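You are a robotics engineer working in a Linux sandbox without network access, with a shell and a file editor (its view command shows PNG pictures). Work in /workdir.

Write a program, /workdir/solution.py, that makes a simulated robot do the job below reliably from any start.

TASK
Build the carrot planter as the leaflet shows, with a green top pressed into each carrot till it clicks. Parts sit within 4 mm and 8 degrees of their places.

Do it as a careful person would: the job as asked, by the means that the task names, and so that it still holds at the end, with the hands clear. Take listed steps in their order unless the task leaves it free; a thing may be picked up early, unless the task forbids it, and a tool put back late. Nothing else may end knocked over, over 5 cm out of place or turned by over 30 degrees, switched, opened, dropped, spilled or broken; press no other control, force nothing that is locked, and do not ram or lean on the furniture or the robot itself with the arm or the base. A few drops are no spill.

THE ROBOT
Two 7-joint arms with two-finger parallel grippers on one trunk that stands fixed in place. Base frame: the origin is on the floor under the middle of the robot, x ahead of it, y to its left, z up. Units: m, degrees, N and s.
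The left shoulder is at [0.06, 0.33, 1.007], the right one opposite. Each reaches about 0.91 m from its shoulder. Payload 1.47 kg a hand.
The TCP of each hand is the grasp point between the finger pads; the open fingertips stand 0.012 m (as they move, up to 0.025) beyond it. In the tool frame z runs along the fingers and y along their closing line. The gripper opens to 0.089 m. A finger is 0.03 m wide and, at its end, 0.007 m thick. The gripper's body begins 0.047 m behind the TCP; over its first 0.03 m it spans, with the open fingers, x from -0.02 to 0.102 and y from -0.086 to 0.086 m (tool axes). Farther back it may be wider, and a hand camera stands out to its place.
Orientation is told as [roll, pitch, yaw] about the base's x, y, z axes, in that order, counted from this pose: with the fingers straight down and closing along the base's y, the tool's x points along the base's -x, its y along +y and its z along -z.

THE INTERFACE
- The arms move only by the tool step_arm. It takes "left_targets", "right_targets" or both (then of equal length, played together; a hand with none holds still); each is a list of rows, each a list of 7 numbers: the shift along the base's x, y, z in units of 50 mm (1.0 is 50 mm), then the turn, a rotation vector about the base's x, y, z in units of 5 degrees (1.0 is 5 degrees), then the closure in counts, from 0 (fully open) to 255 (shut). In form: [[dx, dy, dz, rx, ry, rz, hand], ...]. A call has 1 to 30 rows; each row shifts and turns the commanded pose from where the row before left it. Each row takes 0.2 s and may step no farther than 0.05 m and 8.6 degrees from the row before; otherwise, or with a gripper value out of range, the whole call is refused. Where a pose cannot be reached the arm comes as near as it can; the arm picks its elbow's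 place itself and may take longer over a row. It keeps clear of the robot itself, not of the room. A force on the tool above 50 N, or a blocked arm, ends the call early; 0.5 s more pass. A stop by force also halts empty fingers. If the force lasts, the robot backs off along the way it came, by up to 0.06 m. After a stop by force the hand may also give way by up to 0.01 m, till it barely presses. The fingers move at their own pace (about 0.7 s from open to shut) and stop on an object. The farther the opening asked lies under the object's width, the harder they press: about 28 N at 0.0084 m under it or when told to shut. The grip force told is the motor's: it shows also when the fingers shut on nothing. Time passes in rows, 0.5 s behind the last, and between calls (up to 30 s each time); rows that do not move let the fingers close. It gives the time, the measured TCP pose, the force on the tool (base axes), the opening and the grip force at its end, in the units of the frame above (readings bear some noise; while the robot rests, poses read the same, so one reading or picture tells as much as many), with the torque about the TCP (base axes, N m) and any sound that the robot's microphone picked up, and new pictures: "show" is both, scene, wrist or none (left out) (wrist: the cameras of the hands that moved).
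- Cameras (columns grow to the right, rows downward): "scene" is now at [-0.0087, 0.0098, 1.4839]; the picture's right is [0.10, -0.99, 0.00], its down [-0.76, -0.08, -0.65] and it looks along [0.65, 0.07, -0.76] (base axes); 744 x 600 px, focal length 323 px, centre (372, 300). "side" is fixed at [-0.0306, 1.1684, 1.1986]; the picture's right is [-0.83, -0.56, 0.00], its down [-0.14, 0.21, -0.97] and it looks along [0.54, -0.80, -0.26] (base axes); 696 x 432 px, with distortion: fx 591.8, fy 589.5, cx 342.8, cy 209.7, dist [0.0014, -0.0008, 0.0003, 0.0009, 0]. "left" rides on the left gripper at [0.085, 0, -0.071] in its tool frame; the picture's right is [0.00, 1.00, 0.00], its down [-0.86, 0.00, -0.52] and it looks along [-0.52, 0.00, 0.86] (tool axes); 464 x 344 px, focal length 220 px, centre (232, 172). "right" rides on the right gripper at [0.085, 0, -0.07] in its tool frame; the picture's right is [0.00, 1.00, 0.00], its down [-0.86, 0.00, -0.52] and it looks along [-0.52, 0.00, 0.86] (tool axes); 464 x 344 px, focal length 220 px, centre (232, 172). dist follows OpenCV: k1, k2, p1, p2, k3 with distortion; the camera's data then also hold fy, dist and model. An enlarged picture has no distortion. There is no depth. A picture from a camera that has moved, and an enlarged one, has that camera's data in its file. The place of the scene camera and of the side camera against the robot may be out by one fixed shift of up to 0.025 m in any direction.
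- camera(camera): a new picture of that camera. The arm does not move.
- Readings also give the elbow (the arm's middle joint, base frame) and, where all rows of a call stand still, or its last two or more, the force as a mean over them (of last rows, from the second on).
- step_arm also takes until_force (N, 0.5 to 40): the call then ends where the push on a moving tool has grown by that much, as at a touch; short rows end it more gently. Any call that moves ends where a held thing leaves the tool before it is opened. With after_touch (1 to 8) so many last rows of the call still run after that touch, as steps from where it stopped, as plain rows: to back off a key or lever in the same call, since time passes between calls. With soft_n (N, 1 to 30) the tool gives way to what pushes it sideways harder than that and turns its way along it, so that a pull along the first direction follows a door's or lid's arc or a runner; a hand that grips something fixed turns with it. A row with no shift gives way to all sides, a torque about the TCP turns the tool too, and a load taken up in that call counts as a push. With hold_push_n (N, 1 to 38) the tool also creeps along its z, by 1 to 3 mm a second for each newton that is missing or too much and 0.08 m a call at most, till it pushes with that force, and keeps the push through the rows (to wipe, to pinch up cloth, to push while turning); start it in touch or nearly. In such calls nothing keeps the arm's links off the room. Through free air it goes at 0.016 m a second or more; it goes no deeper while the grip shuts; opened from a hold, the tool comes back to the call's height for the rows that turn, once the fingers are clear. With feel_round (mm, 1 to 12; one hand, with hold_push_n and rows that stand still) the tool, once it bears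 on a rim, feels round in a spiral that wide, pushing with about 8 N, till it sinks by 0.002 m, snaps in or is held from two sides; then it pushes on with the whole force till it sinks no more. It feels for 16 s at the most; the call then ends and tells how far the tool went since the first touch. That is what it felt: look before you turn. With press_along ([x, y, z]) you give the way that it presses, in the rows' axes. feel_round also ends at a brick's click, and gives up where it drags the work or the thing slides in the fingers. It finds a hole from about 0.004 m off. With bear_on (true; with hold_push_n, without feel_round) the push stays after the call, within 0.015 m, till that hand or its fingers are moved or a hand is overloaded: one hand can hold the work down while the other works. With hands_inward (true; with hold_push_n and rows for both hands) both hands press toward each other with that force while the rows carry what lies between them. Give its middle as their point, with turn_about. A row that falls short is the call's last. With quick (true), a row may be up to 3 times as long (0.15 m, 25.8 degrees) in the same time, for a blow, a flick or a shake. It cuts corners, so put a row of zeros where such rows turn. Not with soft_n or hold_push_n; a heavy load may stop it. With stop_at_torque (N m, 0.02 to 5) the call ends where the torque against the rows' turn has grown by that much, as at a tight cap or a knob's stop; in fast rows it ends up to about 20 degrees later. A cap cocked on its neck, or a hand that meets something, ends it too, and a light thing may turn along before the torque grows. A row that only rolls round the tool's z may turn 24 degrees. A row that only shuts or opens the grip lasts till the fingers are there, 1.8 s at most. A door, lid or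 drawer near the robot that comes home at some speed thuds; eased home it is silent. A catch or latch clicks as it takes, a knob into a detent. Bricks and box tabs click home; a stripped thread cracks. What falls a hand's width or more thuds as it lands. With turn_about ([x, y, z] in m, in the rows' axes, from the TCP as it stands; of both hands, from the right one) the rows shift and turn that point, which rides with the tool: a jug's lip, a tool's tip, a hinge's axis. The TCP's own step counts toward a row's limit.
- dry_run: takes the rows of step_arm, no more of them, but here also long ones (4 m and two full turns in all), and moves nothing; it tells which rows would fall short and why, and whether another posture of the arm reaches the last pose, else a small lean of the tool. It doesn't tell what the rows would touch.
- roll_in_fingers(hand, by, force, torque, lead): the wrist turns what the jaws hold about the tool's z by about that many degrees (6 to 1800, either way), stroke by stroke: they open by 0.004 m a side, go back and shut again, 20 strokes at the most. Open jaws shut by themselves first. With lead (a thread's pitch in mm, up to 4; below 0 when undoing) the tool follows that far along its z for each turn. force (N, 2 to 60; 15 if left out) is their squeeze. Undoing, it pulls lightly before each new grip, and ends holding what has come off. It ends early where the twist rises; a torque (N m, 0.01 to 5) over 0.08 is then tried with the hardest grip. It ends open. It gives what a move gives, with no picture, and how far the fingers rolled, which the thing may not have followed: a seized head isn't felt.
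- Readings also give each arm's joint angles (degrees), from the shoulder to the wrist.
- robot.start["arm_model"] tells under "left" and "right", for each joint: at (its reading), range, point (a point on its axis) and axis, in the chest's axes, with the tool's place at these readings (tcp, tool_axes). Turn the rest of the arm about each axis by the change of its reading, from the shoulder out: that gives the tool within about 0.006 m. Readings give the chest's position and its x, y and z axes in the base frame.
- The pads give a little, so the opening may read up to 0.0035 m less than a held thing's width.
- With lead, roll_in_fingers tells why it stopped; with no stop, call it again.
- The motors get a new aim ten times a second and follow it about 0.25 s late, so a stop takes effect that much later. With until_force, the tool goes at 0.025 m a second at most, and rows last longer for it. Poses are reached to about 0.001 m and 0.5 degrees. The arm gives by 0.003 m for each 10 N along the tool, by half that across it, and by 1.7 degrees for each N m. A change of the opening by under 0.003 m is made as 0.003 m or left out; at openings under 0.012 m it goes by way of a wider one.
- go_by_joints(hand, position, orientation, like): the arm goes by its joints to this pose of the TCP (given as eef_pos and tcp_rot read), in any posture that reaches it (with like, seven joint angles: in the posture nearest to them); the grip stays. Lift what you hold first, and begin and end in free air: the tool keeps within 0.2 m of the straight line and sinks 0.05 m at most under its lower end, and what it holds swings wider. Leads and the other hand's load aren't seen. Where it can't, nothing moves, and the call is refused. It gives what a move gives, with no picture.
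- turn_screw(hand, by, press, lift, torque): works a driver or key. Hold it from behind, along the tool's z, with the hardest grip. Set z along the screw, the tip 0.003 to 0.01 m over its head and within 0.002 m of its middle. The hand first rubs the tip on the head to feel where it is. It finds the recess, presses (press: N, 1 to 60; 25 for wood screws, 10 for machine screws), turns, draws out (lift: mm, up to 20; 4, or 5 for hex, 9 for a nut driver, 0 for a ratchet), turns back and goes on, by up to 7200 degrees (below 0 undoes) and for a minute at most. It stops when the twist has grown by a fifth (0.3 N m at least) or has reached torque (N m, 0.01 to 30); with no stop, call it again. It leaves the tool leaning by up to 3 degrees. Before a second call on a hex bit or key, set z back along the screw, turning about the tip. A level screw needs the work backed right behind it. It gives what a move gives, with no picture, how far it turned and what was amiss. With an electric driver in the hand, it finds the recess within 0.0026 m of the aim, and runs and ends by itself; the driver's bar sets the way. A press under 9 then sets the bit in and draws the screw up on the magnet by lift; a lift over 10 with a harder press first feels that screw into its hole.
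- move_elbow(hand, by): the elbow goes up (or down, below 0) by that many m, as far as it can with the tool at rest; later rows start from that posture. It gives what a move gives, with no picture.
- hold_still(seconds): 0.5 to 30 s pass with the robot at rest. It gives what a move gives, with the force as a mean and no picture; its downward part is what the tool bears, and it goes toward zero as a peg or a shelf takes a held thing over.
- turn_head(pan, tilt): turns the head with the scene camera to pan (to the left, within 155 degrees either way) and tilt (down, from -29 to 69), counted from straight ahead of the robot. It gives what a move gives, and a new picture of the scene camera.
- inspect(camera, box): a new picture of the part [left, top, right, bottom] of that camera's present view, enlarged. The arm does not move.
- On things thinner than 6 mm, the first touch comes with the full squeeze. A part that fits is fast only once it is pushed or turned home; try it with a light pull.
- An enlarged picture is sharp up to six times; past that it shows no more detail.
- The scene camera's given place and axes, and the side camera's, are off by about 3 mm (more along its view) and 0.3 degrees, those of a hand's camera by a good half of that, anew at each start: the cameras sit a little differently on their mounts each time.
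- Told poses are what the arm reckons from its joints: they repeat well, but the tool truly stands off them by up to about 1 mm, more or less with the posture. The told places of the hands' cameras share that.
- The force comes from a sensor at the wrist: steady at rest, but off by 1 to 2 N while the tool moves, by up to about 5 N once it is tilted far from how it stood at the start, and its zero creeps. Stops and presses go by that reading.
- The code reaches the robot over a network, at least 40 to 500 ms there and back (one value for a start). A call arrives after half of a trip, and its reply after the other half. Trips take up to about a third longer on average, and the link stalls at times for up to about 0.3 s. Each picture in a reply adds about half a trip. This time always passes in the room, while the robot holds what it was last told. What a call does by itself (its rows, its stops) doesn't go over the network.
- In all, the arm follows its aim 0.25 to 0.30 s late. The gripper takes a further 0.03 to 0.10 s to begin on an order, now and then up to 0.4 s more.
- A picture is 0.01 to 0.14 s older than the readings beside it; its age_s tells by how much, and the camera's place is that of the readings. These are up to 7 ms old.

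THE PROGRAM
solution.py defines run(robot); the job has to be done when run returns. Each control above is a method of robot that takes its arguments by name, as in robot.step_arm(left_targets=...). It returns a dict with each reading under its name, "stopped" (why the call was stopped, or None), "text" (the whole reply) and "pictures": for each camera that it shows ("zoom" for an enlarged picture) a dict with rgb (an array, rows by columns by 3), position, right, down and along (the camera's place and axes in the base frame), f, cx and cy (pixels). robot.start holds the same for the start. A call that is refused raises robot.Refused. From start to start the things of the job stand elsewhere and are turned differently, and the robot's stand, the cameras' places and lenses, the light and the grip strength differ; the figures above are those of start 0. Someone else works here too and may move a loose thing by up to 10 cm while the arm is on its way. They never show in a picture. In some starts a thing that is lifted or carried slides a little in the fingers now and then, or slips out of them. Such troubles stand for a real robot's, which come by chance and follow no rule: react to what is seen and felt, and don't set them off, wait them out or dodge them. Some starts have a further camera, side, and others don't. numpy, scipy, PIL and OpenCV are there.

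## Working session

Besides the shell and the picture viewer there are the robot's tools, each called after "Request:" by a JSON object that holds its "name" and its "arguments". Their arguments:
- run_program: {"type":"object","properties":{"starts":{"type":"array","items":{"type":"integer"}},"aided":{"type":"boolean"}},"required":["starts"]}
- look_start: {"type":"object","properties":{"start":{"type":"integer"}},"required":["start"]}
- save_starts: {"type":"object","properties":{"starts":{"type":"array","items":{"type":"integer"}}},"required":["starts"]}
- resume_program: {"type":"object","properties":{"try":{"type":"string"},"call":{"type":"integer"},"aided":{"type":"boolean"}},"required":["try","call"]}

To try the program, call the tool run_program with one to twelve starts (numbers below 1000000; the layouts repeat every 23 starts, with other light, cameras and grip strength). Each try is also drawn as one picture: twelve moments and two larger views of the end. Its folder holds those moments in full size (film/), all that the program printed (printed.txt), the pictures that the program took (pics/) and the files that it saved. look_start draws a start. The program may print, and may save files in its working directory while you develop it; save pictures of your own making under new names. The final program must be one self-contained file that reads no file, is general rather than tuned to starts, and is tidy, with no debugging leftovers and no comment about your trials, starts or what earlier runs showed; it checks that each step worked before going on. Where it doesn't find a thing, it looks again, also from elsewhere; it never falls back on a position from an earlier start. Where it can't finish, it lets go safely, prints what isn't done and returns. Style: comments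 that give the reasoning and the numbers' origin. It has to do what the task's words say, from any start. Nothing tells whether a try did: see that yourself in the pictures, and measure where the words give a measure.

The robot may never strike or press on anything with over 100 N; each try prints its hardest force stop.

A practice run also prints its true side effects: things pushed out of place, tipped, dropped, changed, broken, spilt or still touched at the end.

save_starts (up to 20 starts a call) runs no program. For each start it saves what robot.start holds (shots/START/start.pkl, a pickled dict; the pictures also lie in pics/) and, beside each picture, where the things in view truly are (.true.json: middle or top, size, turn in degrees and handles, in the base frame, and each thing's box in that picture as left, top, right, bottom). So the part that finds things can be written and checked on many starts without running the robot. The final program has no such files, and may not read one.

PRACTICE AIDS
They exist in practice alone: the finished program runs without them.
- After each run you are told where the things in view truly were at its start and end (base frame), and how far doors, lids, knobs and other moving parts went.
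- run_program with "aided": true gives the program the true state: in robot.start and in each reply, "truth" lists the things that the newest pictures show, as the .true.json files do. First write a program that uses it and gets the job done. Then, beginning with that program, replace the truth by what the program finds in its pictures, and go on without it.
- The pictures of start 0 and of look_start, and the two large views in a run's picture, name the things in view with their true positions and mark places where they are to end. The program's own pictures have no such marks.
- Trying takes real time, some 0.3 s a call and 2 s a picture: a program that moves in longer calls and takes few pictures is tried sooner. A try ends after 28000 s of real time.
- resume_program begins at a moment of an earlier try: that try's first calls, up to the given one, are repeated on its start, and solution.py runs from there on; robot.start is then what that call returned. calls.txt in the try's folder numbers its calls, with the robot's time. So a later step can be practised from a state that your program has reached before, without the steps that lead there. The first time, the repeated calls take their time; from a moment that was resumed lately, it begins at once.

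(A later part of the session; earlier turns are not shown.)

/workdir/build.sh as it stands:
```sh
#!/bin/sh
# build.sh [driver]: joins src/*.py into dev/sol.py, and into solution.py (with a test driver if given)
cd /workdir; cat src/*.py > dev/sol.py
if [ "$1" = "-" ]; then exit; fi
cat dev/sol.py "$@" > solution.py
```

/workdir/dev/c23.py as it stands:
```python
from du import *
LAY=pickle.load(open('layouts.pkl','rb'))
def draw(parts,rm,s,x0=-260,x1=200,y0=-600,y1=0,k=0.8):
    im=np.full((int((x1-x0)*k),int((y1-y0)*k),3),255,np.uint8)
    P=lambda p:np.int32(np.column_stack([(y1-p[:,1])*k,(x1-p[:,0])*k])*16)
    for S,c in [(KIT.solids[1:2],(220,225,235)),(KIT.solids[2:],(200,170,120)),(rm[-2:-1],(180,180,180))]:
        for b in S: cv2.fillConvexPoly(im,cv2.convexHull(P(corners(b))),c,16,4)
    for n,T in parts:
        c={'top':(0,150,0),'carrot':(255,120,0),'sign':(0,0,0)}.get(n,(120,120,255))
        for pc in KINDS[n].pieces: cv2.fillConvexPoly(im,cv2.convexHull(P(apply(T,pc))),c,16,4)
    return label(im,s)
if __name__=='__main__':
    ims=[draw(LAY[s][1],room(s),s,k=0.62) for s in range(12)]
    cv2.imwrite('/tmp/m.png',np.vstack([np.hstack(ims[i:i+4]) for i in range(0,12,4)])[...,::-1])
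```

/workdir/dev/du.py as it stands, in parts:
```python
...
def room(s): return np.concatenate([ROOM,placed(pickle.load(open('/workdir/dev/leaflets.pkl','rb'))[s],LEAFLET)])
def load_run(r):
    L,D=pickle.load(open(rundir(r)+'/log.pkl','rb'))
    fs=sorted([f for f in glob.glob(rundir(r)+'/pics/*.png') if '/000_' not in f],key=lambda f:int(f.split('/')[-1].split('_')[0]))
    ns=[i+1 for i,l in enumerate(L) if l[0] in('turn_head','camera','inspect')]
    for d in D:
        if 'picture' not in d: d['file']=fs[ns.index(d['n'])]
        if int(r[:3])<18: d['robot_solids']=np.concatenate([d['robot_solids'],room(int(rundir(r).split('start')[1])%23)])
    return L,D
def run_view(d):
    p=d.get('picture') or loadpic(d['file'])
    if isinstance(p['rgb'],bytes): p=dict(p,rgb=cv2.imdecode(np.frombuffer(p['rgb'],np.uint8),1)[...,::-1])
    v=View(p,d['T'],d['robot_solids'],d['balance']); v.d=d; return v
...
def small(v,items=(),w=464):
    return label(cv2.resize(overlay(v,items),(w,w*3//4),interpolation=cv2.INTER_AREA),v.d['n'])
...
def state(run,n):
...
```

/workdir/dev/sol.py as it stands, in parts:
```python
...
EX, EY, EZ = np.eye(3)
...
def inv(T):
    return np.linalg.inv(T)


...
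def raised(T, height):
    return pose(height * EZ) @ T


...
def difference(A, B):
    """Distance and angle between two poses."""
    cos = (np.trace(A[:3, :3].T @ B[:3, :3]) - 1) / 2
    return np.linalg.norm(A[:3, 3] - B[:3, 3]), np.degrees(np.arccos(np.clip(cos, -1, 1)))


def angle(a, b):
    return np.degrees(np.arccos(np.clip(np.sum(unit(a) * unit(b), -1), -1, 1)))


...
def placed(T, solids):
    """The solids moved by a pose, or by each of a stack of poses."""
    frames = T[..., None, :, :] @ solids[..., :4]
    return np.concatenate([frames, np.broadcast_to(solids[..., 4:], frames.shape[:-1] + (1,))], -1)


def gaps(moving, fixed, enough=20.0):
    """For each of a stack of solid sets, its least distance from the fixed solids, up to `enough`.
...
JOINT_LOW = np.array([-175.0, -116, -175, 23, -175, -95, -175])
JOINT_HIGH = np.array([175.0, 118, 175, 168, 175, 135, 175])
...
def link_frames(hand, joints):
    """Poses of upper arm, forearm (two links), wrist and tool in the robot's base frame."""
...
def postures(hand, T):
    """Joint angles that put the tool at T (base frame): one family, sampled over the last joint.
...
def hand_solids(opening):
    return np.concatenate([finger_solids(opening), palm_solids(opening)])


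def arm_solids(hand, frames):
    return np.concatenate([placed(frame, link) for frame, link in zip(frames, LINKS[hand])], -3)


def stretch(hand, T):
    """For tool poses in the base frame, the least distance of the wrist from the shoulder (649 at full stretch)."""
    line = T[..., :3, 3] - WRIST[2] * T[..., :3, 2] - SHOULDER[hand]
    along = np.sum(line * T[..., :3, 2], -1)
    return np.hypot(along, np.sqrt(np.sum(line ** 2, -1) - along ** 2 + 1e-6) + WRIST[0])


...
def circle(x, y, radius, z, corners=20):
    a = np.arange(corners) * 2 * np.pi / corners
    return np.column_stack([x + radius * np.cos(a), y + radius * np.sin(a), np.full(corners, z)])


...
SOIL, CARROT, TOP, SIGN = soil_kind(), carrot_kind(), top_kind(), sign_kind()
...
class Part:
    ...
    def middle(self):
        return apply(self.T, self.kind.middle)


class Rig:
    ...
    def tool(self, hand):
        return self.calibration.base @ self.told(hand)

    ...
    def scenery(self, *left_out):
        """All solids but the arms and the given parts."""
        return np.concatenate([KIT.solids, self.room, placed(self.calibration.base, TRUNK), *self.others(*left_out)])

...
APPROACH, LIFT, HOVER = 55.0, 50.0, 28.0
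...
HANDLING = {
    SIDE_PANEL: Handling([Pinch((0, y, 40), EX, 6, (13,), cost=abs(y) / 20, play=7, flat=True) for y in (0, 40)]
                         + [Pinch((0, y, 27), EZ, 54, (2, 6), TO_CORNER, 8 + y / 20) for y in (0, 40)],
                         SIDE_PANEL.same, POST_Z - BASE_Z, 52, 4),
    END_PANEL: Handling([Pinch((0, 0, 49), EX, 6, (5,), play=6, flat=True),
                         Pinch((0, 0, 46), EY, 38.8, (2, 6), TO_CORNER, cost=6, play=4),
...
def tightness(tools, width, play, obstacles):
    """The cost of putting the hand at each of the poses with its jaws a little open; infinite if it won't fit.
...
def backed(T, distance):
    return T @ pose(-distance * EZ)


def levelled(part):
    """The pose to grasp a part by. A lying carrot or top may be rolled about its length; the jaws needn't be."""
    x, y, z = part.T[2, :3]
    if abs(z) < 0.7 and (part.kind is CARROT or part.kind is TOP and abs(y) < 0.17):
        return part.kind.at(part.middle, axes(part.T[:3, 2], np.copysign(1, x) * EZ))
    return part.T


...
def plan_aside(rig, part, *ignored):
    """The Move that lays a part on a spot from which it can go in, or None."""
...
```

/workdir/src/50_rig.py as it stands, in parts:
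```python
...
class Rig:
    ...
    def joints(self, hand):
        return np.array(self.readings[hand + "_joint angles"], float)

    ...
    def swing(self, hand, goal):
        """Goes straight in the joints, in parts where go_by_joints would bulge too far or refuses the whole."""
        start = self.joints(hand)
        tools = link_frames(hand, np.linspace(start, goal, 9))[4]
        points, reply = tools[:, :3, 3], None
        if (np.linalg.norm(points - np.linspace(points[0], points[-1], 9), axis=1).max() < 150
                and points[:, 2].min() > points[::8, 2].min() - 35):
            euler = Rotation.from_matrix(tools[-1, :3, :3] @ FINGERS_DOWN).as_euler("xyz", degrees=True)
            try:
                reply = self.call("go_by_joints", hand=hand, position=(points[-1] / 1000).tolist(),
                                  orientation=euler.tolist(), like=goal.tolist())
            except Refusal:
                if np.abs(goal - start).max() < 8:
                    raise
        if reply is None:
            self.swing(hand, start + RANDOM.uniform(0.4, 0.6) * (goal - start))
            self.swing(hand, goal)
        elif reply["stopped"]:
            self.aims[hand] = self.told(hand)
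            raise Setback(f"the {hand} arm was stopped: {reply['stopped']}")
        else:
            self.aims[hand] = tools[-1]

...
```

```bash
cd /workdir/dev; cat > c45.py <<'E'
from du import *
rows=[]
for d in sorted(glob.glob('/workdir/runs/02[5-7]_*')):
    L=pickle.load(open(d+'/log.pkl','rb'))[0]; prev=None
    for n,(c,kw,r,_) in enumerate(L):
        if c=='go_by_joints' and prev is not None:
            h=kw['hand'];a=np.array(prev[h+'_joint angles']);g=np.array(kw['like'])
            ok='left_eef_pos' in r
            b=np.array(r[h+'_joint angles']) if ok and not r['stopped'] else g
            T=link_frames(h,np.linspace(a,b,21))[4];P=T[:,:3,3]
            bulge=np.linalg.norm(P-np.linspace(P[0],P[-1],21),axis=1).max(); sink=P[::20,2].min()-P[:,2].min()
            rows.append(dict(run=d[-11:],n=n+1,h=h,a=a,b=b,ok=ok,dt=r['t']-prev['t'] if ok else 0,direct=L[n-1][0]=='go_by_joints' and L[n-1][1]['hand']==h and 'left_eef_pos' in L[n-1][2],bulge=bulge,sink=sink,held=prev[h+'_gripper_force']>5,path=np.linalg.norm(np.diff(P,axis=0),axis=1).sum(),real=_,stopped=ok and r['stopped']))
        if 'left_eef_pos' in r: prev=r
pickle.dump(rows,open('/tmp/gbj.pkl','wb'))
print(len(rows),sum(not r['ok'] for r in rows))
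R=[r for r in rows if r['ok'] and r['direct']]
x=np.array([np.abs(r['b']-r['a']).max() for r in R]);y=np.array([r['dt'] for r in R])
im=np.full((400,600,3),255,np.uint8)
for r in rows:
    if r['ok']: cv2.circle(im,(int(np.abs(r['b']-r['a']).max()*1.7),int(399-r['dt']*40)),4 if r['stopped'] else 1,(0,0,255) if r['stopped'] else (255,0,0) if r['direct'] else (190,190,190),-1)
cv2.imwrite('/tmp/m.png',im)
print([r for r in rows if r['stopped']])
E
python c45.py
```

```text
3068 28
[{'run': '027_start25', 'n': 651, 'h': 'right', 'a': array([  -0.4,   37.8,   18.2,  101.7, -156. ,   33.7,  152.2]), 'b': array([-17.  ,  30.64,  47.31, 112.27, -49.4 ,  61.24, -49.75]), 'ok': True, 'dt': 3.800000000000068, 'direct': False, 'bulge': np.float64(65.4543135452508), 'sink': np.float64(0.0), 'held': True, 'path': np.float64(238.3321076334671), 'real': 2.7479867935180664, 'stopped': 'stopped (right hand): the arm was blocked (forearm on something outside); the commanded pose is now the measured one'}]
```

View /tmp/m.png

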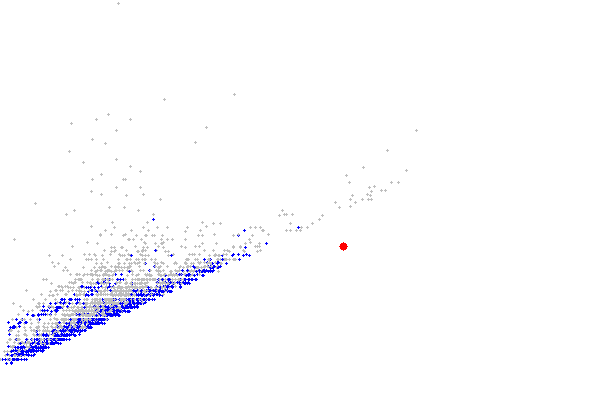

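```bash
cd /workdir/dev; cat > c46.py <<'E'
from du import *
import sol
rows=pickle.load(open('/tmp/gbj.pkl','rb'))
r=[r for r in rows if r['stopped']][0]; a,b=r['a'],r['b']; s=np.array([-21.5,37.5,32.5,103.6,-68.7,8.8,48.7])
sol.JOINT_LOW[:]=-400;sol.JOINT_HIGH[:]=400
fam=postures('right',link_frames('right',b)[4])
t=np.clip((fam-a)@(s-a)/np.sum((fam-a)**2,1),0,1); d=np.linalg.norm(a+t[:,None]*(fam-a)-s,axis=1)
for i in np.argsort(d)[:3]: print(fam[i].round(),t[i].round(2),d[i].round())
Ta,Tb,Ts=[link_frames('right',q)[4] for q in (a,b,s)]
print(Ta[:3,3],Ts[:3,3],Tb[:3,3])
print([np.round(difference(*x)) for x in ((Ta,Ts),(Ts,Tb),(Ta,Tb))])
print('tilt of z',[angle(T[:3,2],-EZ).round() for T in (Ta,Ts,Tb)])
T=link_frames('right',np.linspace(a,b,11))[4]
print([np.round(difference(Ta,X)[1]) for X in T],[np.round(difference(Tb,X)[1]) for X in T]); print(T[:,:3,3].round())
# deviation of the end posture from like
E
python c46.py; cat > c47.py <<'E'
from du import *
import collections
dev=[];why=collections.Counter()
for d in sorted(glob.glob('/workdir/runs/02[5-7]_*')):
    L=pickle.load(open(d+'/log.pkl','rb'))[0]
    for n,(c,kw,r,_) in enumerate(L):
        if c=='go_by_joints' and 'left_eef_pos' in r:
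            dev.append((np.abs(np.array(r[kw['hand']+'_joint angles'])-kw['like']).max(),d[-11:],n+1))
dev.sort(reverse=True); print([(round(a),b,c) for a,b,c in dev[:25]]); print(np.percentile([d[0] for d in dev],[50,90,99]))
E
python c47.py
```

```text
[ -8.  26.  36. 113. -43.  57. -54.] 0.55 50.0
[ -5.  26.  33. 113. -42.  56. -54.] 0.55 50.0
[-10.  27.  38. 113. -44.  58. -53.] 0.55 50.0
[ 757.01 -157.32  866.22] [ 730.35 -184.13  873.04] [ 549.47 -172.14  822.5 ]
[array([38., 33.]), array([188., 106.]), array([213., 129.])]
tilt of z [np.float64(71.0), np.float64(41.0), np.float64(20.0)]
[np.float64(0.0), np.float64(12.0), np.float64(24.0), np.float64(36.0), np.float64(49.0), np.float64(63.0), np.float64(76.0), np.float64(89.0), np.float64(103.0), np.float64(116.0), np.float64(129.0)] [np.float64(129.0), np.float64(122.0), np.float64(114.0), np.float64(104.0), np.float64(94.0), np.float64(81.0), np.float64(67.0), np.float64(52.0), np.float64(36.0), np.float64(18.0), np.float64(0.0)]
[[ 757. -157.  866.]
 [ 755. -164.  872.]
 [ 749. -172.  875.]
 [ 740. -181.  874.]
 [ 726. -189.  870.]
 [ 708. -196.  863.]
 [ 685. -199.  854.]
 [ 657. -199.  844.]
 [ 624. -195.  835.]
 [ 588. -186.  827.]
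 [ 549. -172.  822.]]
[(98, '027_start25', 651), (71, '026_start26', 392), (26, '026_start31', 22), (24, '026_start26', 102), (23, '027_start34', 243), (23, '026_start35', 117), (19, '026_start26', 384), (17, '026_start29', 624), (16, '027_start34', 271), (16, '026_start26', 615), (15, '026_start33', 99), (14, '027_start34', 102), (13, '026_start26', 130), (12, '027_start28', 337), (11, '026_start35', 488), (11, '026_start35', 867), (11, '026_start35', 126), (10, '027_start23', 365), (10, '026_start30', 159), (9, '026_start35', 115), (9, '/025_start0', 731), (9, '026_start29', 249), (9, '027_start27', 642), (9, '026_start31', 441), (9, '027_start27', 386)]
[1.34 3.44 7.95]
```

```bash
cd /workdir/dev; cat > c48.py <<'E'
from du import *
rows=pickle.load(open('/tmp/gbj.pkl','rb'))
R=[r for r in rows if r['ok'] and r['direct']]
x=np.array([np.abs(r['b']-r['a']).max() for r in R]);y=np.array([r['dt'] for r in R])
ex=y-x/50
for run in set(r['run'] for r in R):
    k=np.array([r['run']==run for r in R]); ex[k]-=np.percentile(ex[k],30)
print(len(R),np.histogram(ex,np.arange(-.35,2,0.1))[0])
for i in np.argsort(-ex)[:14]:
    r=R[i];print(r['run'][-7:],r['n'],r['h'][0],round(ex[i],1),r['a'].round().astype(int),r['b'].round().astype(int),int(r['bulge']),int(r['sink']),int(r['path']),'H'*r['held'])
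print('held share',np.mean([r['held'] for r,e in zip(R,ex) if e>0.45]),np.mean([r['held'] for r in R]))
print('refused')
for r in [r for r in rows if not r['ok']][:28]: print(r['run'][-7:],r['n'],r['h'][0],r['a'].round().astype(int),r['b'].round().astype(int),int(r['bulge']),int(r['sink']),'H'*r['held'])
E
python c48.py | sed 's/  */ /g'; python - <<'E'
import pickle
s=pickle.load(open('/workdir/shots/0/start.pkl','rb'))
print([j['range'] for j in s['arm_model']['right']['joints']] if 'joints' in s['arm_model']['right'] else s['arm_model']['right'])
E
```

```text
1156 [ 0 0 89 557 243 120 18 3 6 2 15 72 28 1 0 1 0 0 0 0 0 0 1]
start31 511 r 1.9 [-40 20 35 115 -2 13 41] [-67 5 74 131 88 22 121] 10 0 189 H
start34 609 r 1.2 [ 25 36 -6 83 -37 66 41] [ 65 -14 -46 156 -28 1 118] 43 0 254 H
_start4 844 l 1.0 [-50 12 52 116 -31 77 -81] [ 0 -40 0 95 0 100 -90] 61 0 478 
start33 561 r 0.9 [ 41 46 -10 55 -22 90 113] [ 57 41 0 66 -59 80 109] 17 0 203 H
start33 577 r 0.9 [ 34 -2 -7 84 -27 91 101] [ -2 -40 0 95 1 100 89] 36 0 275 
start28 424 r 0.9 [ 48 1 -34 136 1 23 155] [ 58 13 -30 127 4 48 160] 8 0 148 H
_start0 843 l 0.9 [ -91 25 59 129 9 51 -132] [ -57 0 37 116 5 70 -116] 23 0 155 
start23 704 l 0.9 [ 8 30 22 76 -12 79 -111] [ 4 41 45 96 -32 59 -140] 21 0 237 
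start34 204 l 0.9 [ -1 54 68 118 -123 112 132] [-15 43 53 88 -78 86 138] 27 13 272 
start34 90 l 0.9 [ 0 5 9 122 -2 52 98] [ -9 1 1 133 -1 46 79] 6 0 143 
_start1 822 l 0.9 [-62 13 44 121 -3 64 -89] [ 0 -40 0 95 0 100 -90] 84 0 541 
start33 350 r 0.9 [ 20 8 36 96 -54 121 -6] [ 0 -40 0 95 0 100 0] 33 0 278 
start33 179 l 0.9 [ 12 11 10 117 -9 54 141] [ 5 8 14 130 -16 54 147] 2 0 115 
start23 664 l 0.9 [ 8 17 -18 122 118 78 -147] [ 12 27 -21 124 127 79 -150] 2 0 101 H
held share 0.2619047619047619 0.3884083044982699
refused
_start0 378 l [ 66 -41 -98 139 -73 40 55] [ 10 13 -6 123 133 34 34] 120 0 H
_start0 569 r [ -4 30 20 108 -138 26 139] [ 4 23 34 122 -67 40 -72] 26 0 H
_start1 251 l [-34 42 49 94 -35 77 -68] [ -8 23 36 120 -159 43 153] 130 0 H
_start4 459 l [ 15 51 47 80 -38 70 5] [-22 57 47 92 61 65 102] 82 11 H
_start4 650 r [ 2 25 8 114 -142 24 149] [ 3 17 30 128 -65 37 -71] 25 0 H
start26 280 l [-59 54 42 89 52 71 51] [-62 79 81 140 171 58 107] 79 0 H
start26 281 l [-59 54 42 89 52 71 51] [-60 65 59 111 104 66 75] 18 0 H
start26 315 l [-33 19 38 117 52 53 82] [-68 57 78 135 147 38 147] 36 9 H
start29 355 l [ -78 23 46 146 -131 -46 32] [-75 34 100 126 -41 47 91] 132 2 H
start29 356 l [ -78 23 46 146 -131 -46 32] [-76 29 76 135 -82 5 64] 32 2 H
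start29 533 r [-56 41 58 133 168 61 151] [-33 6 10 124 21 47 128] 117 33 H
start30 445 r [ 132 24 -110 126 49 53 52] [ 132 -27 -116 135 139 57 118] 64 0 H
start30 580 r [ -46 28 54 125 -151 27 135] [-28 36 30 99 -51 68 -48] 85 0 H
start31 512 r [-67 5 74 131 88 22 121] [-57 39 76 136 159 36 155] 18 0 H
start31 564 r [-51 22 34 109 52 79 51] [-59 52 69 148 155 72 140] 66 0 H
start33 398 l [-13 46 63 99 -8 64 -63] [-41 50 57 114 69 68 96] 48 0 H
start33 471 l [-40 57 66 107 44 64 75] [-64 56 76 135 139 36 154] 66 0 H
start33 559 r [ 17 54 -24 38 30 105 117] [ 57 41 1 66 -59 80 109] 71 13 H
start33 605 r [ -30 20 43 129 -150 31 146] [-15 24 18 114 -44 59 -48] 72 0 H
start35 100 l [ 14 2 -1 133 0 45 99] [ 3 5 21 110 -9 65 -3] 6 0 H
start35 650 r [-48 15 32 123 61 62 126] [-51 39 74 131 160 33 156] 57 0 H
start25 206 l [ -7 18 -46 148 96 76 6] [ 11 12 -12 111 40 55 -6] 30 0 H
start25 695 r [ -5 37 23 104 -163 43 160] [-12 28 40 114 -37 51 -56] 67 0 H
start27 215 l [-79 58 87 118 -44 75 38] [-57 39 64 99 6 77 60] 26 0 H
start28 626 r [ -18 23 32 130 -152 48 154] [ 2 21 -6 118 -24 47 -65] 78 1 H
start34 479 r [ 27 2 7 141 -5 35 136] [ 0 -40 0 95 0 100 90] 117 0 
start34 560 l [-13 53 67 88 -7 75 6] [-57 59 69 126 81 56 105] 52 0 H
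start34 617 r [ 55 8 -19 132 -6 47 158] [ 0 -40 0 95 0 100 90] 111 0 
{'at': [53.48, -17.49, -14.9, 114.54, -4.51, 82.47, -140.09], 'range': [[-175.0, 175.0], [-116.0, 118.0], [-175.0, 175.0], [-3.0, 181.0], [-175.0, 175.0], [-95.0, 178.0], [-175.0, 175.0]], 'point': [[0.06, -0.33, 0.0], [0.06, -0.33, 0.0], [0.0076, -0.4008, 0.2795], [0.0472, -0.3699, 0.2947], [0.3197, -0.1506, 0.3261], [0.3197, -0.1506, 0.3261], [0.378, -0.102, 0.229]], 'axis': [[0.0, 0.0, 1.0], [-0.8036, 0.5951, 0.0], [-0.1789, -0.2416, 0.9538], [-0.6306, 0.7722, 0.0773], [0.7613, 0.6349, -0.1319], [-0.6406, 0.7679, -0.0007], [-0.0002, -0.0011, -1.0]], 'slides': [False, False, False, False, False, False, False], 'tcp': [0.378, -0.1022, 0.0792], 'tool_axes': [[-1.0, 0.0014, 0.0002], [0.0014, 1.0, -0.0011], [-0.0002, -0.0011, -1.0]]}
```

```bash
cd /workdir/dev; cat > c49.py <<'E'
from du import *
from scipy.spatial.transform import Slerp
rows=[r for r in pickle.load(open('/tmp/gbj.pkl','rb')) if r['held'] and (r['run'][-7:],r['n']) not in (('start35',100),('start25',206),('start27',215))]
for r in rows:
    Q=np.linspace(r['a'],r['b'],21);T=link_frames(r['h'],Q)[4];Ro=Rotation.from_matrix(T[:,:3,:3]);S=Slerp([0,1],Ro[[0,-1]])(np.linspace(0,1,21))
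    g=T[:,2,:3]; t0=angle(g,g[0]); t1=angle(g,g[-1]); z=T[:,:3,2]
    r['f']=dict(slerp=np.degrees((Ro*S.inv()).magnitude()).max(),gsl=angle(g,S.as_matrix()[:,2]).max(),tiltmax=t0.max(),over=t0.max()-t0[-1],ell=(t0+t1).max()-t0[-1],mint=np.minimum(t0,t1).max(),
       zover=angle(z,-EZ).max()-angle(z[[0,-1]],-EZ).max(),zsl=angle(z,S.as_matrix()[:,:,2]).max(),dq=np.abs(r['a']-r['b']).max(),dq5=abs(r['a']-r['b'])[4],total=np.degrees((Ro[0].inv()*Ro[-1]).magnitude()))
for k in rows[0]['f']:
    a=np.array([r['f'][k] for r in rows if r['ok']]);b=np.array([r['f'][k] for r in rows if not r['ok']])
    print(k,'ok',np.percentile(a,[50,90,99,100]).round(),'refused',np.percentile(b,[0,10,50,100]).round(),'special',[round(r['f'][k]) for r in rows if (r['run'][-7:],r['n']) in (('start25',651),('start31',511),('start34',609))])
E
python c49.py; grep -n "651\|650" ../runs/027_start25/calls.txt | cut -c1-400 | head -4;  grep -i "refus" ../runs/027_start25/calls.txt | cut -c1-700 | head -3
```

```text
slerp ok [  3.  13. 176. 180.] refused [  4.   6.  18. 180.] special [8, 35, 18]
gsl ok [ 2. 11. 23. 67.] refused [  3.   6.  14. 177.] special [7, 27, 17]
tiltmax ok [ 23.  71. 103. 129.] refused [ 17.  68.  97. 174.] special [90, 95, 71]
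over ok [ 0.  0.  4. 24.] refused [0. 0. 0. 8.] special [0, 3, 0]
ell ok [ 1.  6. 26. 65.] refused [ 0.  1. 24. 64.] special [25, 36, 17]
mint ok [13. 38. 57. 63.] refused [ 8. 34. 62. 92.] special [56, 62, 43]
zover ok [ 0.  0.  6. 16.] refused [ 0.  0.  0. 30.] special [0, 0, 0]
zsl ok [ 2. 12. 24. 45.] refused [ 3.  5. 17. 69.] special [8, 35, 17]
dq ok [ 55. 115. 153. 245.] refused [ 50.  74. 103. 221.] special [90, 202, 77]
dq5 ok [ 23.  76. 120. 245.] refused [ 49.  71.  95. 206.] special [90, 107, 8]
total ok [ 60. 119. 160. 179.] refused [ 64. 105. 135. 179.] special [154, 129, 95]
423:423 650.6 s step_arm
424:424 651.6 s step_arm
650:650 984.9 s step_arm
651:651 988.7 s go_by_joints
```

```bash
cd /workdir; grep -h -i "no way" runs/*/printed.txt | cut -c1-600 | sed 's/[0-9]\+/N/g' | sort | uniq -c | sort -rn | head -5; cd dev; cat >> c49.py <<'E'
print()
for r in rows:
    if not r['ok']: print(r['run'][-7:],r['n'],{k:round(v) for k,v in r['f'].items() if k in('gsl','tiltmax','over','ell','mint','zsl','total')})
print('accepted with high mint')
for r in sorted([r for r in rows if r['ok']],key=lambda r:-r['f']['mint'])[:6]: print(r['run'][-7:],r['n'],{k:round(v) for k,v in r['f'].items() if k in('gsl','tiltmax','over','ell','mint','zsl','total')})
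E
python c49.py | tail -33 | tr -d "'"
```

```text
      8 N.N it found no way there; nothing moved
      3 up N it found no way there; nothing moved
      2 qN N it found no way there; nothing moved it found no way there; nothing moved
      2 N it found no way there; nothing moved
      2 <run_path>.Setback: go_by_joints was refused: it found no way there; nothing moved
dq5 ok [ 23.  76. 120. 245.] refused [ 49.  71.  95. 206.] special [90, 107, 8]
total ok [ 60. 119. 160. 179.] refused [ 64. 105. 135. 179.] special [154, 129, 95]

_start0 378 {gsl: 11, tiltmax: 86, over: 0, ell: 19, mint: 51, zsl: 8, total: 135}
_start0 569 {gsl: 13, tiltmax: 93, over: 2, ell: 35, mint: 62, zsl: 17, total: 166}
_start1 251 {gsl: 49, tiltmax: 88, over: 2, ell: 64, mint: 72, zsl: 61, total: 119}
_start4 459 {gsl: 85, tiltmax: 88, over: 0, ell: 32, mint: 55, zsl: 69, total: 172}
_start4 650 {gsl: 13, tiltmax: 93, over: 2, ell: 35, mint: 62, zsl: 17, total: 166}
start26 280 {gsl: 177, tiltmax: 174, over: 2, ell: 15, mint: 92, zsl: 57, total: 174}
start26 281 {gsl: 3, tiltmax: 82, over: 0, ell: 0, mint: 41, zsl: 3, total: 83}
start26 315 {gsl: 9, tiltmax: 137, over: 0, ell: 24, mint: 78, zsl: 15, total: 179}
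start29 355 {gsl: 14, tiltmax: 51, over: 0, ell: 3, mint: 26, zsl: 14, total: 116}
start29 356 {gsl: 5, tiltmax: 17, over: 0, ell: 1, mint: 8, zsl: 4, total: 64}
start29 533 {gsl: 8, tiltmax: 105, over: 1, ell: 38, mint: 70, zsl: 5, total: 178}
start30 445 {gsl: 125, tiltmax: 120, over: 0, ell: 42, mint: 79, zsl: 62, total: 173}
start30 580 {gsl: 33, tiltmax: 91, over: 1, ell: 35, mint: 60, zsl: 35, total: 111}
start31 512 {gsl: 5, tiltmax: 112, over: 0, ell: 8, mint: 59, zsl: 5, total: 128}
start31 564 {gsl: 166, tiltmax: 167, over: 2, ell: 24, mint: 92, zsl: 59, total: 170}
start33 398 {gsl: 122, tiltmax: 130, over: 0, ell: 56, mint: 86, zsl: 41, total: 144}
start33 471 {gsl: 14, tiltmax: 163, over: 0, ell: 1, mint: 79, zsl: 14, total: 166}
start33 559 {gsl: 6, tiltmax: 64, over: 0, ell: 1, mint: 32, zsl: 9, total: 104}
start33 605 {gsl: 33, tiltmax: 93, over: 2, ell: 35, mint: 63, zsl: 35, total: 114}
start35 650 {gsl: 12, tiltmax: 97, over: 0, ell: 11, mint: 52, zsl: 11, total: 119}
start25 695 {gsl: 30, tiltmax: 99, over: 8, ell: 39, mint: 62, zsl: 42, total: 131}
start28 626 {gsl: 38, tiltmax: 99, over: 8, ell: 41, mint: 64, zsl: 43, total: 117}
start34 560 {gsl: 131, tiltmax: 145, over: 0, ell: 19, mint: 80, zsl: 64, total: 179}
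accepted with high mint
start27 490 {gsl: 6, tiltmax: 129, over: 0, ell: 1, mint: 63, zsl: 6, total: 135}
start25 651 {gsl: 27, tiltmax: 95, over: 3, ell: 36, mint: 62, zsl: 35, total: 129}
start25 354 {gsl: 21, tiltmax: 107, over: 3, ell: 31, mint: 62, zsl: 28, total: 159}
_start4 462 {gsl: 6, tiltmax: 126, over: 0, ell: 2, mint: 62, zsl: 6, total: 135}
start35 806 {gsl: 9, tiltmax: 117, over: 0, ell: 8, mint: 61, zsl: 12, total: 129}
start33 401 {gsl: 6, tiltmax: 123, over: 0, ell: 0, mint: 59, zsl: 6, total: 126}
```

```bash
cd /workdir/dev; cat > c47.py <<'E'
from du import *
dev=[]
for d in sorted(glob.glob('/workdir/runs/02[5-7]_*')):
    L=pickle.load(open(d+'/log.pkl','rb'))[0];prev=None
    for n,(c,kw,r,_) in enumerate(L):
        if c=='go_by_joints' and 'left_eef_pos' in r and prev:
            h=kw['hand'];q=np.array(r[h+'_joint angles']);g=np.array(kw['like']);a=np.array(prev[h+'_joint angles'])
            A,B=[arm_solids(h,link_frames(h,x)) for x in (q,g)]
            dev.append((np.linalg.norm((A-B)[:,:3,3],axis=1).max(),d[-7:],n+1,a.round().astype(int),g.round().astype(int),q.round().astype(int)))
        if 'left_eef_pos' in r: prev=r
dev.sort(reverse=True,key=lambda d:d[0])
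for d in dev[:12]: print(round(d[0]),*d[1:])
print(np.percentile([d[0] for d in dev],[50,90,99]))
E
python c47.py | sed 's/  */ /g'
```

```text
152 start25 651 [ 0 38 18 102 -156 34 152] [-17 31 47 112 -49 61 -50] [-22 38 32 104 -69 9 49]
37 start30 448 [ 128 -32 -111 135 138 54 114] [ 149 -43 -126 134 160 73 154] [ 143 -49 -121 133 158 70 149]
32 start30 465 [ 135 -58 -121 142 151 75 139] [ 138 -45 -119 137 167 58 154] [ 134 -50 -115 136 167 56 147]
26 start30 447 [ 124 4 -105 130 88 56 79] [ 132 -27 -116 135 139 57 118] [ 128 -32 -111 135 138 54 114]
23 start34 319 [ 4 47 77 111 -104 88 -62] [ -3 60 85 118 -121 91 -35] [ -3 55 83 117 -118 87 -33]
23 _start1 215 [ 4 44 73 111 -90 79 -73] [ 2 61 71 125 -130 79 -60] [ 4 56 68 124 -127 76 -57]
23 start24 118 [ 2 58 65 84 -96 66 89] [-61 51 86 116 -56 70 139] [-61 46 83 117 -52 66 137]
22 start28 193 [-37 43 83 114 -94 68 -91] [ -28 53 80 114 -124 63 -79] [ -27 48 77 114 -122 60 -77]
22 start31 376 [ 4 30 55 120 -101 91 -62] [ -4 49 62 125 -143 101 -48] [ -1 45 59 124 -140 98 -45]
22 start30 398 [ 134 -40 -131 98 48 70 -68] [ 149 -34 -147 100 55 67 -8] [ 143 -36 -139 100 50 64 -6]
22 start33 189 [-13 29 70 110 -76 90 -15] [ -13 49 76 117 -120 95 -59] [ -12 45 73 116 -117 91 -57]
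21 start30 363 [ 105 -34 -106 114 12 58 -119] [ 141 -43 -136 100 58 67 -126] [ 136 -46 -129 100 53 64 -124]
[ 2.33 8.63 17.66]
```

```bash
cd /workdir; python - <<'E'
import re
p='src/50_rig.py';s=open(p).read()
old=s[s.index('        """Goes straight in the joints, in parts'):s.index('            euler = Rotation.from_matrix(tools[-1')]
new='''        """Goes straight in the joints.

        go_by_joints refuses a stretch that bulges, sinks or tilts its load too much, or else takes a detour that
        is blind to the room. So the way is cut up until each stretch is well within those limits.
        """
        start = self.joints(hand)
        tools = link_frames(hand, np.linspace(start, goal, 9))[4]
        points, reply = tools[:, :3, 3], None
        turn = sum(difference(A, B)[1] for A, B in itertools.pairwise(tools))
        if (max(turn, *np.abs(goal - start)) < 85 and points[:, 2].min() > points[::8, 2].min() - 35
                and np.linalg.norm(points - np.linspace(points[0], points[-1], 9), axis=1).max() < 150):
'''
open(p,'w').write(s.replace(old,new))
E
./build.sh -
cd dev; cat > c50.py <<'E'
from c23 import *
ims=[]
for n in (308,319,360):
    rig=state('027_start24',n)
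    ims.append(draw([(p.kind.name,p.T) for p in rig.parts if p.T is not None],rig.room,n,-100,250,-100,450,0.7))
print(inv(rig.calibration.base)[:3,3], rig.room[-3][:3,3], rig.room[-2][:3,:4])
top=np.hstack(ims)
L,D=load_run('027_start24')
vs=[small(run_view(d),w=384) for d in D if d['n'] in (312,313,318,319,359,360)]
print([d['n'] for d in D if 305<d['n']<362])
cv2.imwrite('/tmp/m.png',np.vstack([top[:,:1152],np.hstack(vs[:1]+vs[2:3]+vs[-2:-1])])[...,::-1])
E
python c50.py
```

```text
[685.14  -2.54 747.48] [201.24  33.46 126.3 ] [[  1.     0.07   0.   214.27]
 [ -0.07   1.     0.    32.55]
 [  0.     0.     1.    -8.5 ]]
[306, 307, 308, 312, 313, 318, 319, 323, 324, 329, 330, 333, 334, 339, 340, 343, 344, 349, 350, 353, 354, 359, 360]
```

View /tmp/m.png

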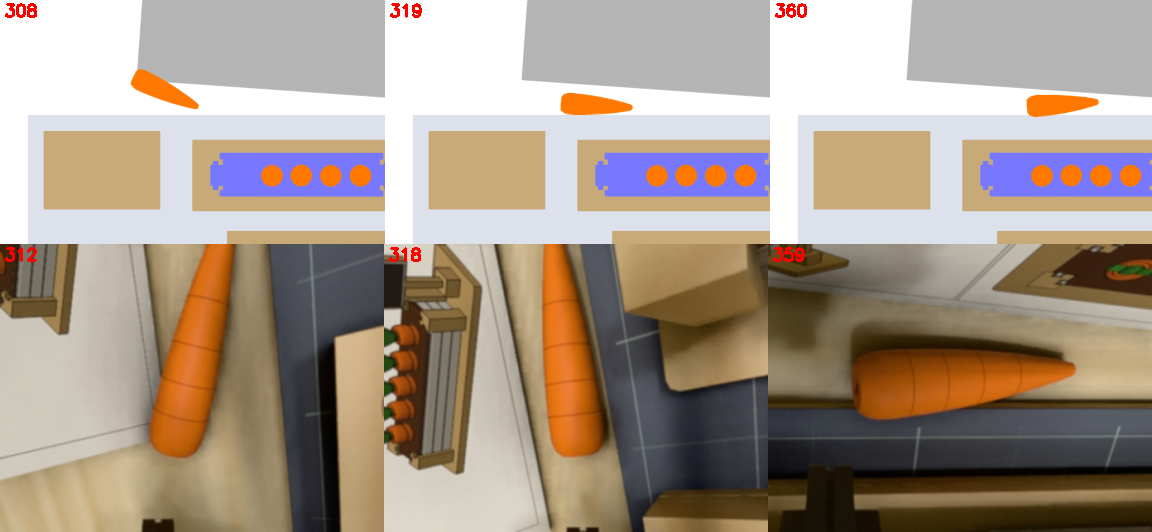

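```bash
cd /workdir/dev; cat > c51.py <<'E'
from du import *
import sol,collections
for n in (308,319,330,360):
    rig=state('027_start24',n); part=[p for p in rig.parts if p.kind is CARROT and p.place is None][0]
    ob=rig.scenery(part); H=HANDLING[CARROT]
    print(n,part.middle.round(),'gap to leaflet',gaps(part.solids,rig.room[-3:]).round(1),gaps(part.solids,rig.room[-3:-2]).round(1))
    for pinch in H.pinches:
        picks=(levelled(part)@H.turns)[:,None,None]@pinch.grasps
        c=tightness(picks,pinch.width,pinch.play,ob); ok=c<np.inf
        st=stretch('left',inv(rig.calibration.base)@picks[ok]) if ok.any() else np.zeros(1)
        c2=tightness(picks,pinch.width,pinch.play,np.array([o for o in ob if not any(np.array_equal(o,r) for r in rig.room[-3:])]))
        print('  ',pinch.spot[2],pinch.width,ok.sum(),c.min().round(1),'stretch',st.min().round(),(st<642).sum(),'no leaflet',(c2<np.inf).sum())
    cnt=collections.Counter(); _w=way_cost
    def w(rig,hand,tool,rise,opening,obstacles,near):
        r=_w(rig,hand,tool,rise,opening,obstacles,near)
        passed = np.array([T for share in (0.15, 0.35, 0.65, 1) for T in (backed(tool, share * APPROACH), raised(tool, share * rise))])
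        room = gaps(placed(passed, hand_solids(opening)), obstacles, 4)
        cnt[hand,tool[0,3]>70,'ok' if r[1]<np.inf else 'back' if room[::2].min()<0.3 else 'rise' if room.min()<0.3 else 'posture']+=1; return r
    sol.way_cost=w; m=plan_aside(rig,part); sol.way_cost=_w; print('  ',m is not None,dict(cnt))
E
python c51.py; cd ..; grep -n "def find_leaflet" -A42 src/40_vision.py
```

```text
308 [119. 214.   4.] gap to leaflet -10.3 -10.3
   86.0 29 0 inf stretch 0.0 1 no leaflet 153
   15.0 17.5 8 1.7 stretch 599.0 2 no leaflet 64
   50.0 26 0 inf stretch 0.0 1 no leaflet 163
   88.0 29 0 inf stretch 0.0 1 no leaflet 250
   False {}
319 [100. 148.   4.] gap to leaflet 14.6 14.6
   86.0 29 0 inf stretch 0.0 1 no leaflet 51
   15.0 17.5 0 inf stretch 0.0 1 no leaflet 20
   50.0 26 0 inf stretch 0.0 1 no leaflet 45
   88.0 29 4 4.2 stretch 660.0 0 no leaflet 120
   False {}
330 [ 97. 114.   4.] gap to leaflet 15.7 15.7
   86.0 29 0 inf stretch 0.0 1 no leaflet 37
   15.0 17.5 0 inf stretch 0.0 1 no leaflet 12
   50.0 26 0 inf stretch 0.0 1 no leaflet 44
   88.0 29 6 3.8 stretch 651.0 0 no leaflet 90
   False {}
360 [102.  32.   6.] gap to leaflet 7.2 7.2
   86.0 29 0 inf stretch 0.0 1 no leaflet 58
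   15.0 17.5 0 inf stretch 0.0 1 no leaflet 90
   50.0 26 0 inf stretch 0.0 1 no leaflet 93
   88.0 29 0 inf stretch 0.0 1 no leaflet 124
   False {}
248:def find_leaflet(view):
249-    """The leaflet's pose behind the mat: where the picture is paler inside its rim than outside."""
250-    sheets = [apply(LEAN, [(0, y * (210 + out), z) for y, z in ((-1, 200), (-1, 5 - out), (1, 5 - out), (1, 200))])
251-              for out in (-5, 5)]
252-    rims = np.array([np.linspace(sheet[:-1], sheet[1:], 25).reshape(-1, 3) for sheet in sheets])
253-    spots = np.pad(grid(np.arange(80, 190, 3), np.arange(-150, 150, 3)), ((0, 0), (0, 0), (0, 1))).reshape(-1, 3)
254-    results = []
255-    for yaw in range(-15, 16):
256-        r, _, b = view.sample(view.project(spots[:, None] + TABLE_Z * EZ + rims.reshape(-1, 3) @ rot(EZ, -yaw))[0])
257-        scores = np.clip(np.subtract(*np.split(b / r, 2, 1)), 0, 0.15).mean(1)
258-        results.append((pose(spots[scores.argmax()] + TABLE_Z * EZ, rot(EZ, yaw)), scores.max()))
259-    return max(results, key=lambda result: result[1])[0]
260-
261-
262-def colour_weight(colour, colours, behind):
263-    """What each pixel says for (up to 1) or against (down to -1) a thing of some colour.
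264-
265-    `behind` numbers what the pixel would show otherwise: room or robot, table, mat, wood, then other parts.
266-    The colour counts for nothing before the first of these, nor before whatever mostly has it anyway.
267-    """
268-    member, telling = colour(*colours), 1
269-    usual = np.bincount(behind.ravel(), member.ravel(), 3) / np.maximum(np.bincount(behind.ravel(), None, 3), 1)
270-    usual[0] = 1
271-    if colour is black:
272-        # Shadows on the mat are black too. The sign's lettering belongs to its face, and from afar makes it grey.
273-        member, usual[2], telling = cv2.morphologyEx(member, cv2.MORPH_CLOSE, np.ones((5, 5))), 1, wooden(*colours)
274-    if colour is white:
275-        # White in deep shade takes on the colour of the wood around it.
276-        telling = 1 - shade(*colours)
277-    return member * ramp(usual[behind], 0.6, 0.25) - (1 - member) * telling
278-
279-
280-class Evidence:
281-    """What the colours in some views say for or against a kind of part at any pose, given the other parts."""
282-
283-    def __init__(self, kind, views, others):
284-        self.kind, self.maps, spots = kind, [], [np.zeros((0, 4))]
285-        for view in views:
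286-            colours, rays, depths = view.sparse
287-            depths = np.array(depths + [first_hit(view.eye, rays, solids) for solids in others])
288-            behind, depth = depths.argmin(0), depths.min(0)
289-            # The mat's rim is as brown as the table.
290-            behind = (behind - (behind == 2) * (view.eye[2] + depth * rays[:, 2] < -0.5)).reshape(colours[0].shape)
```

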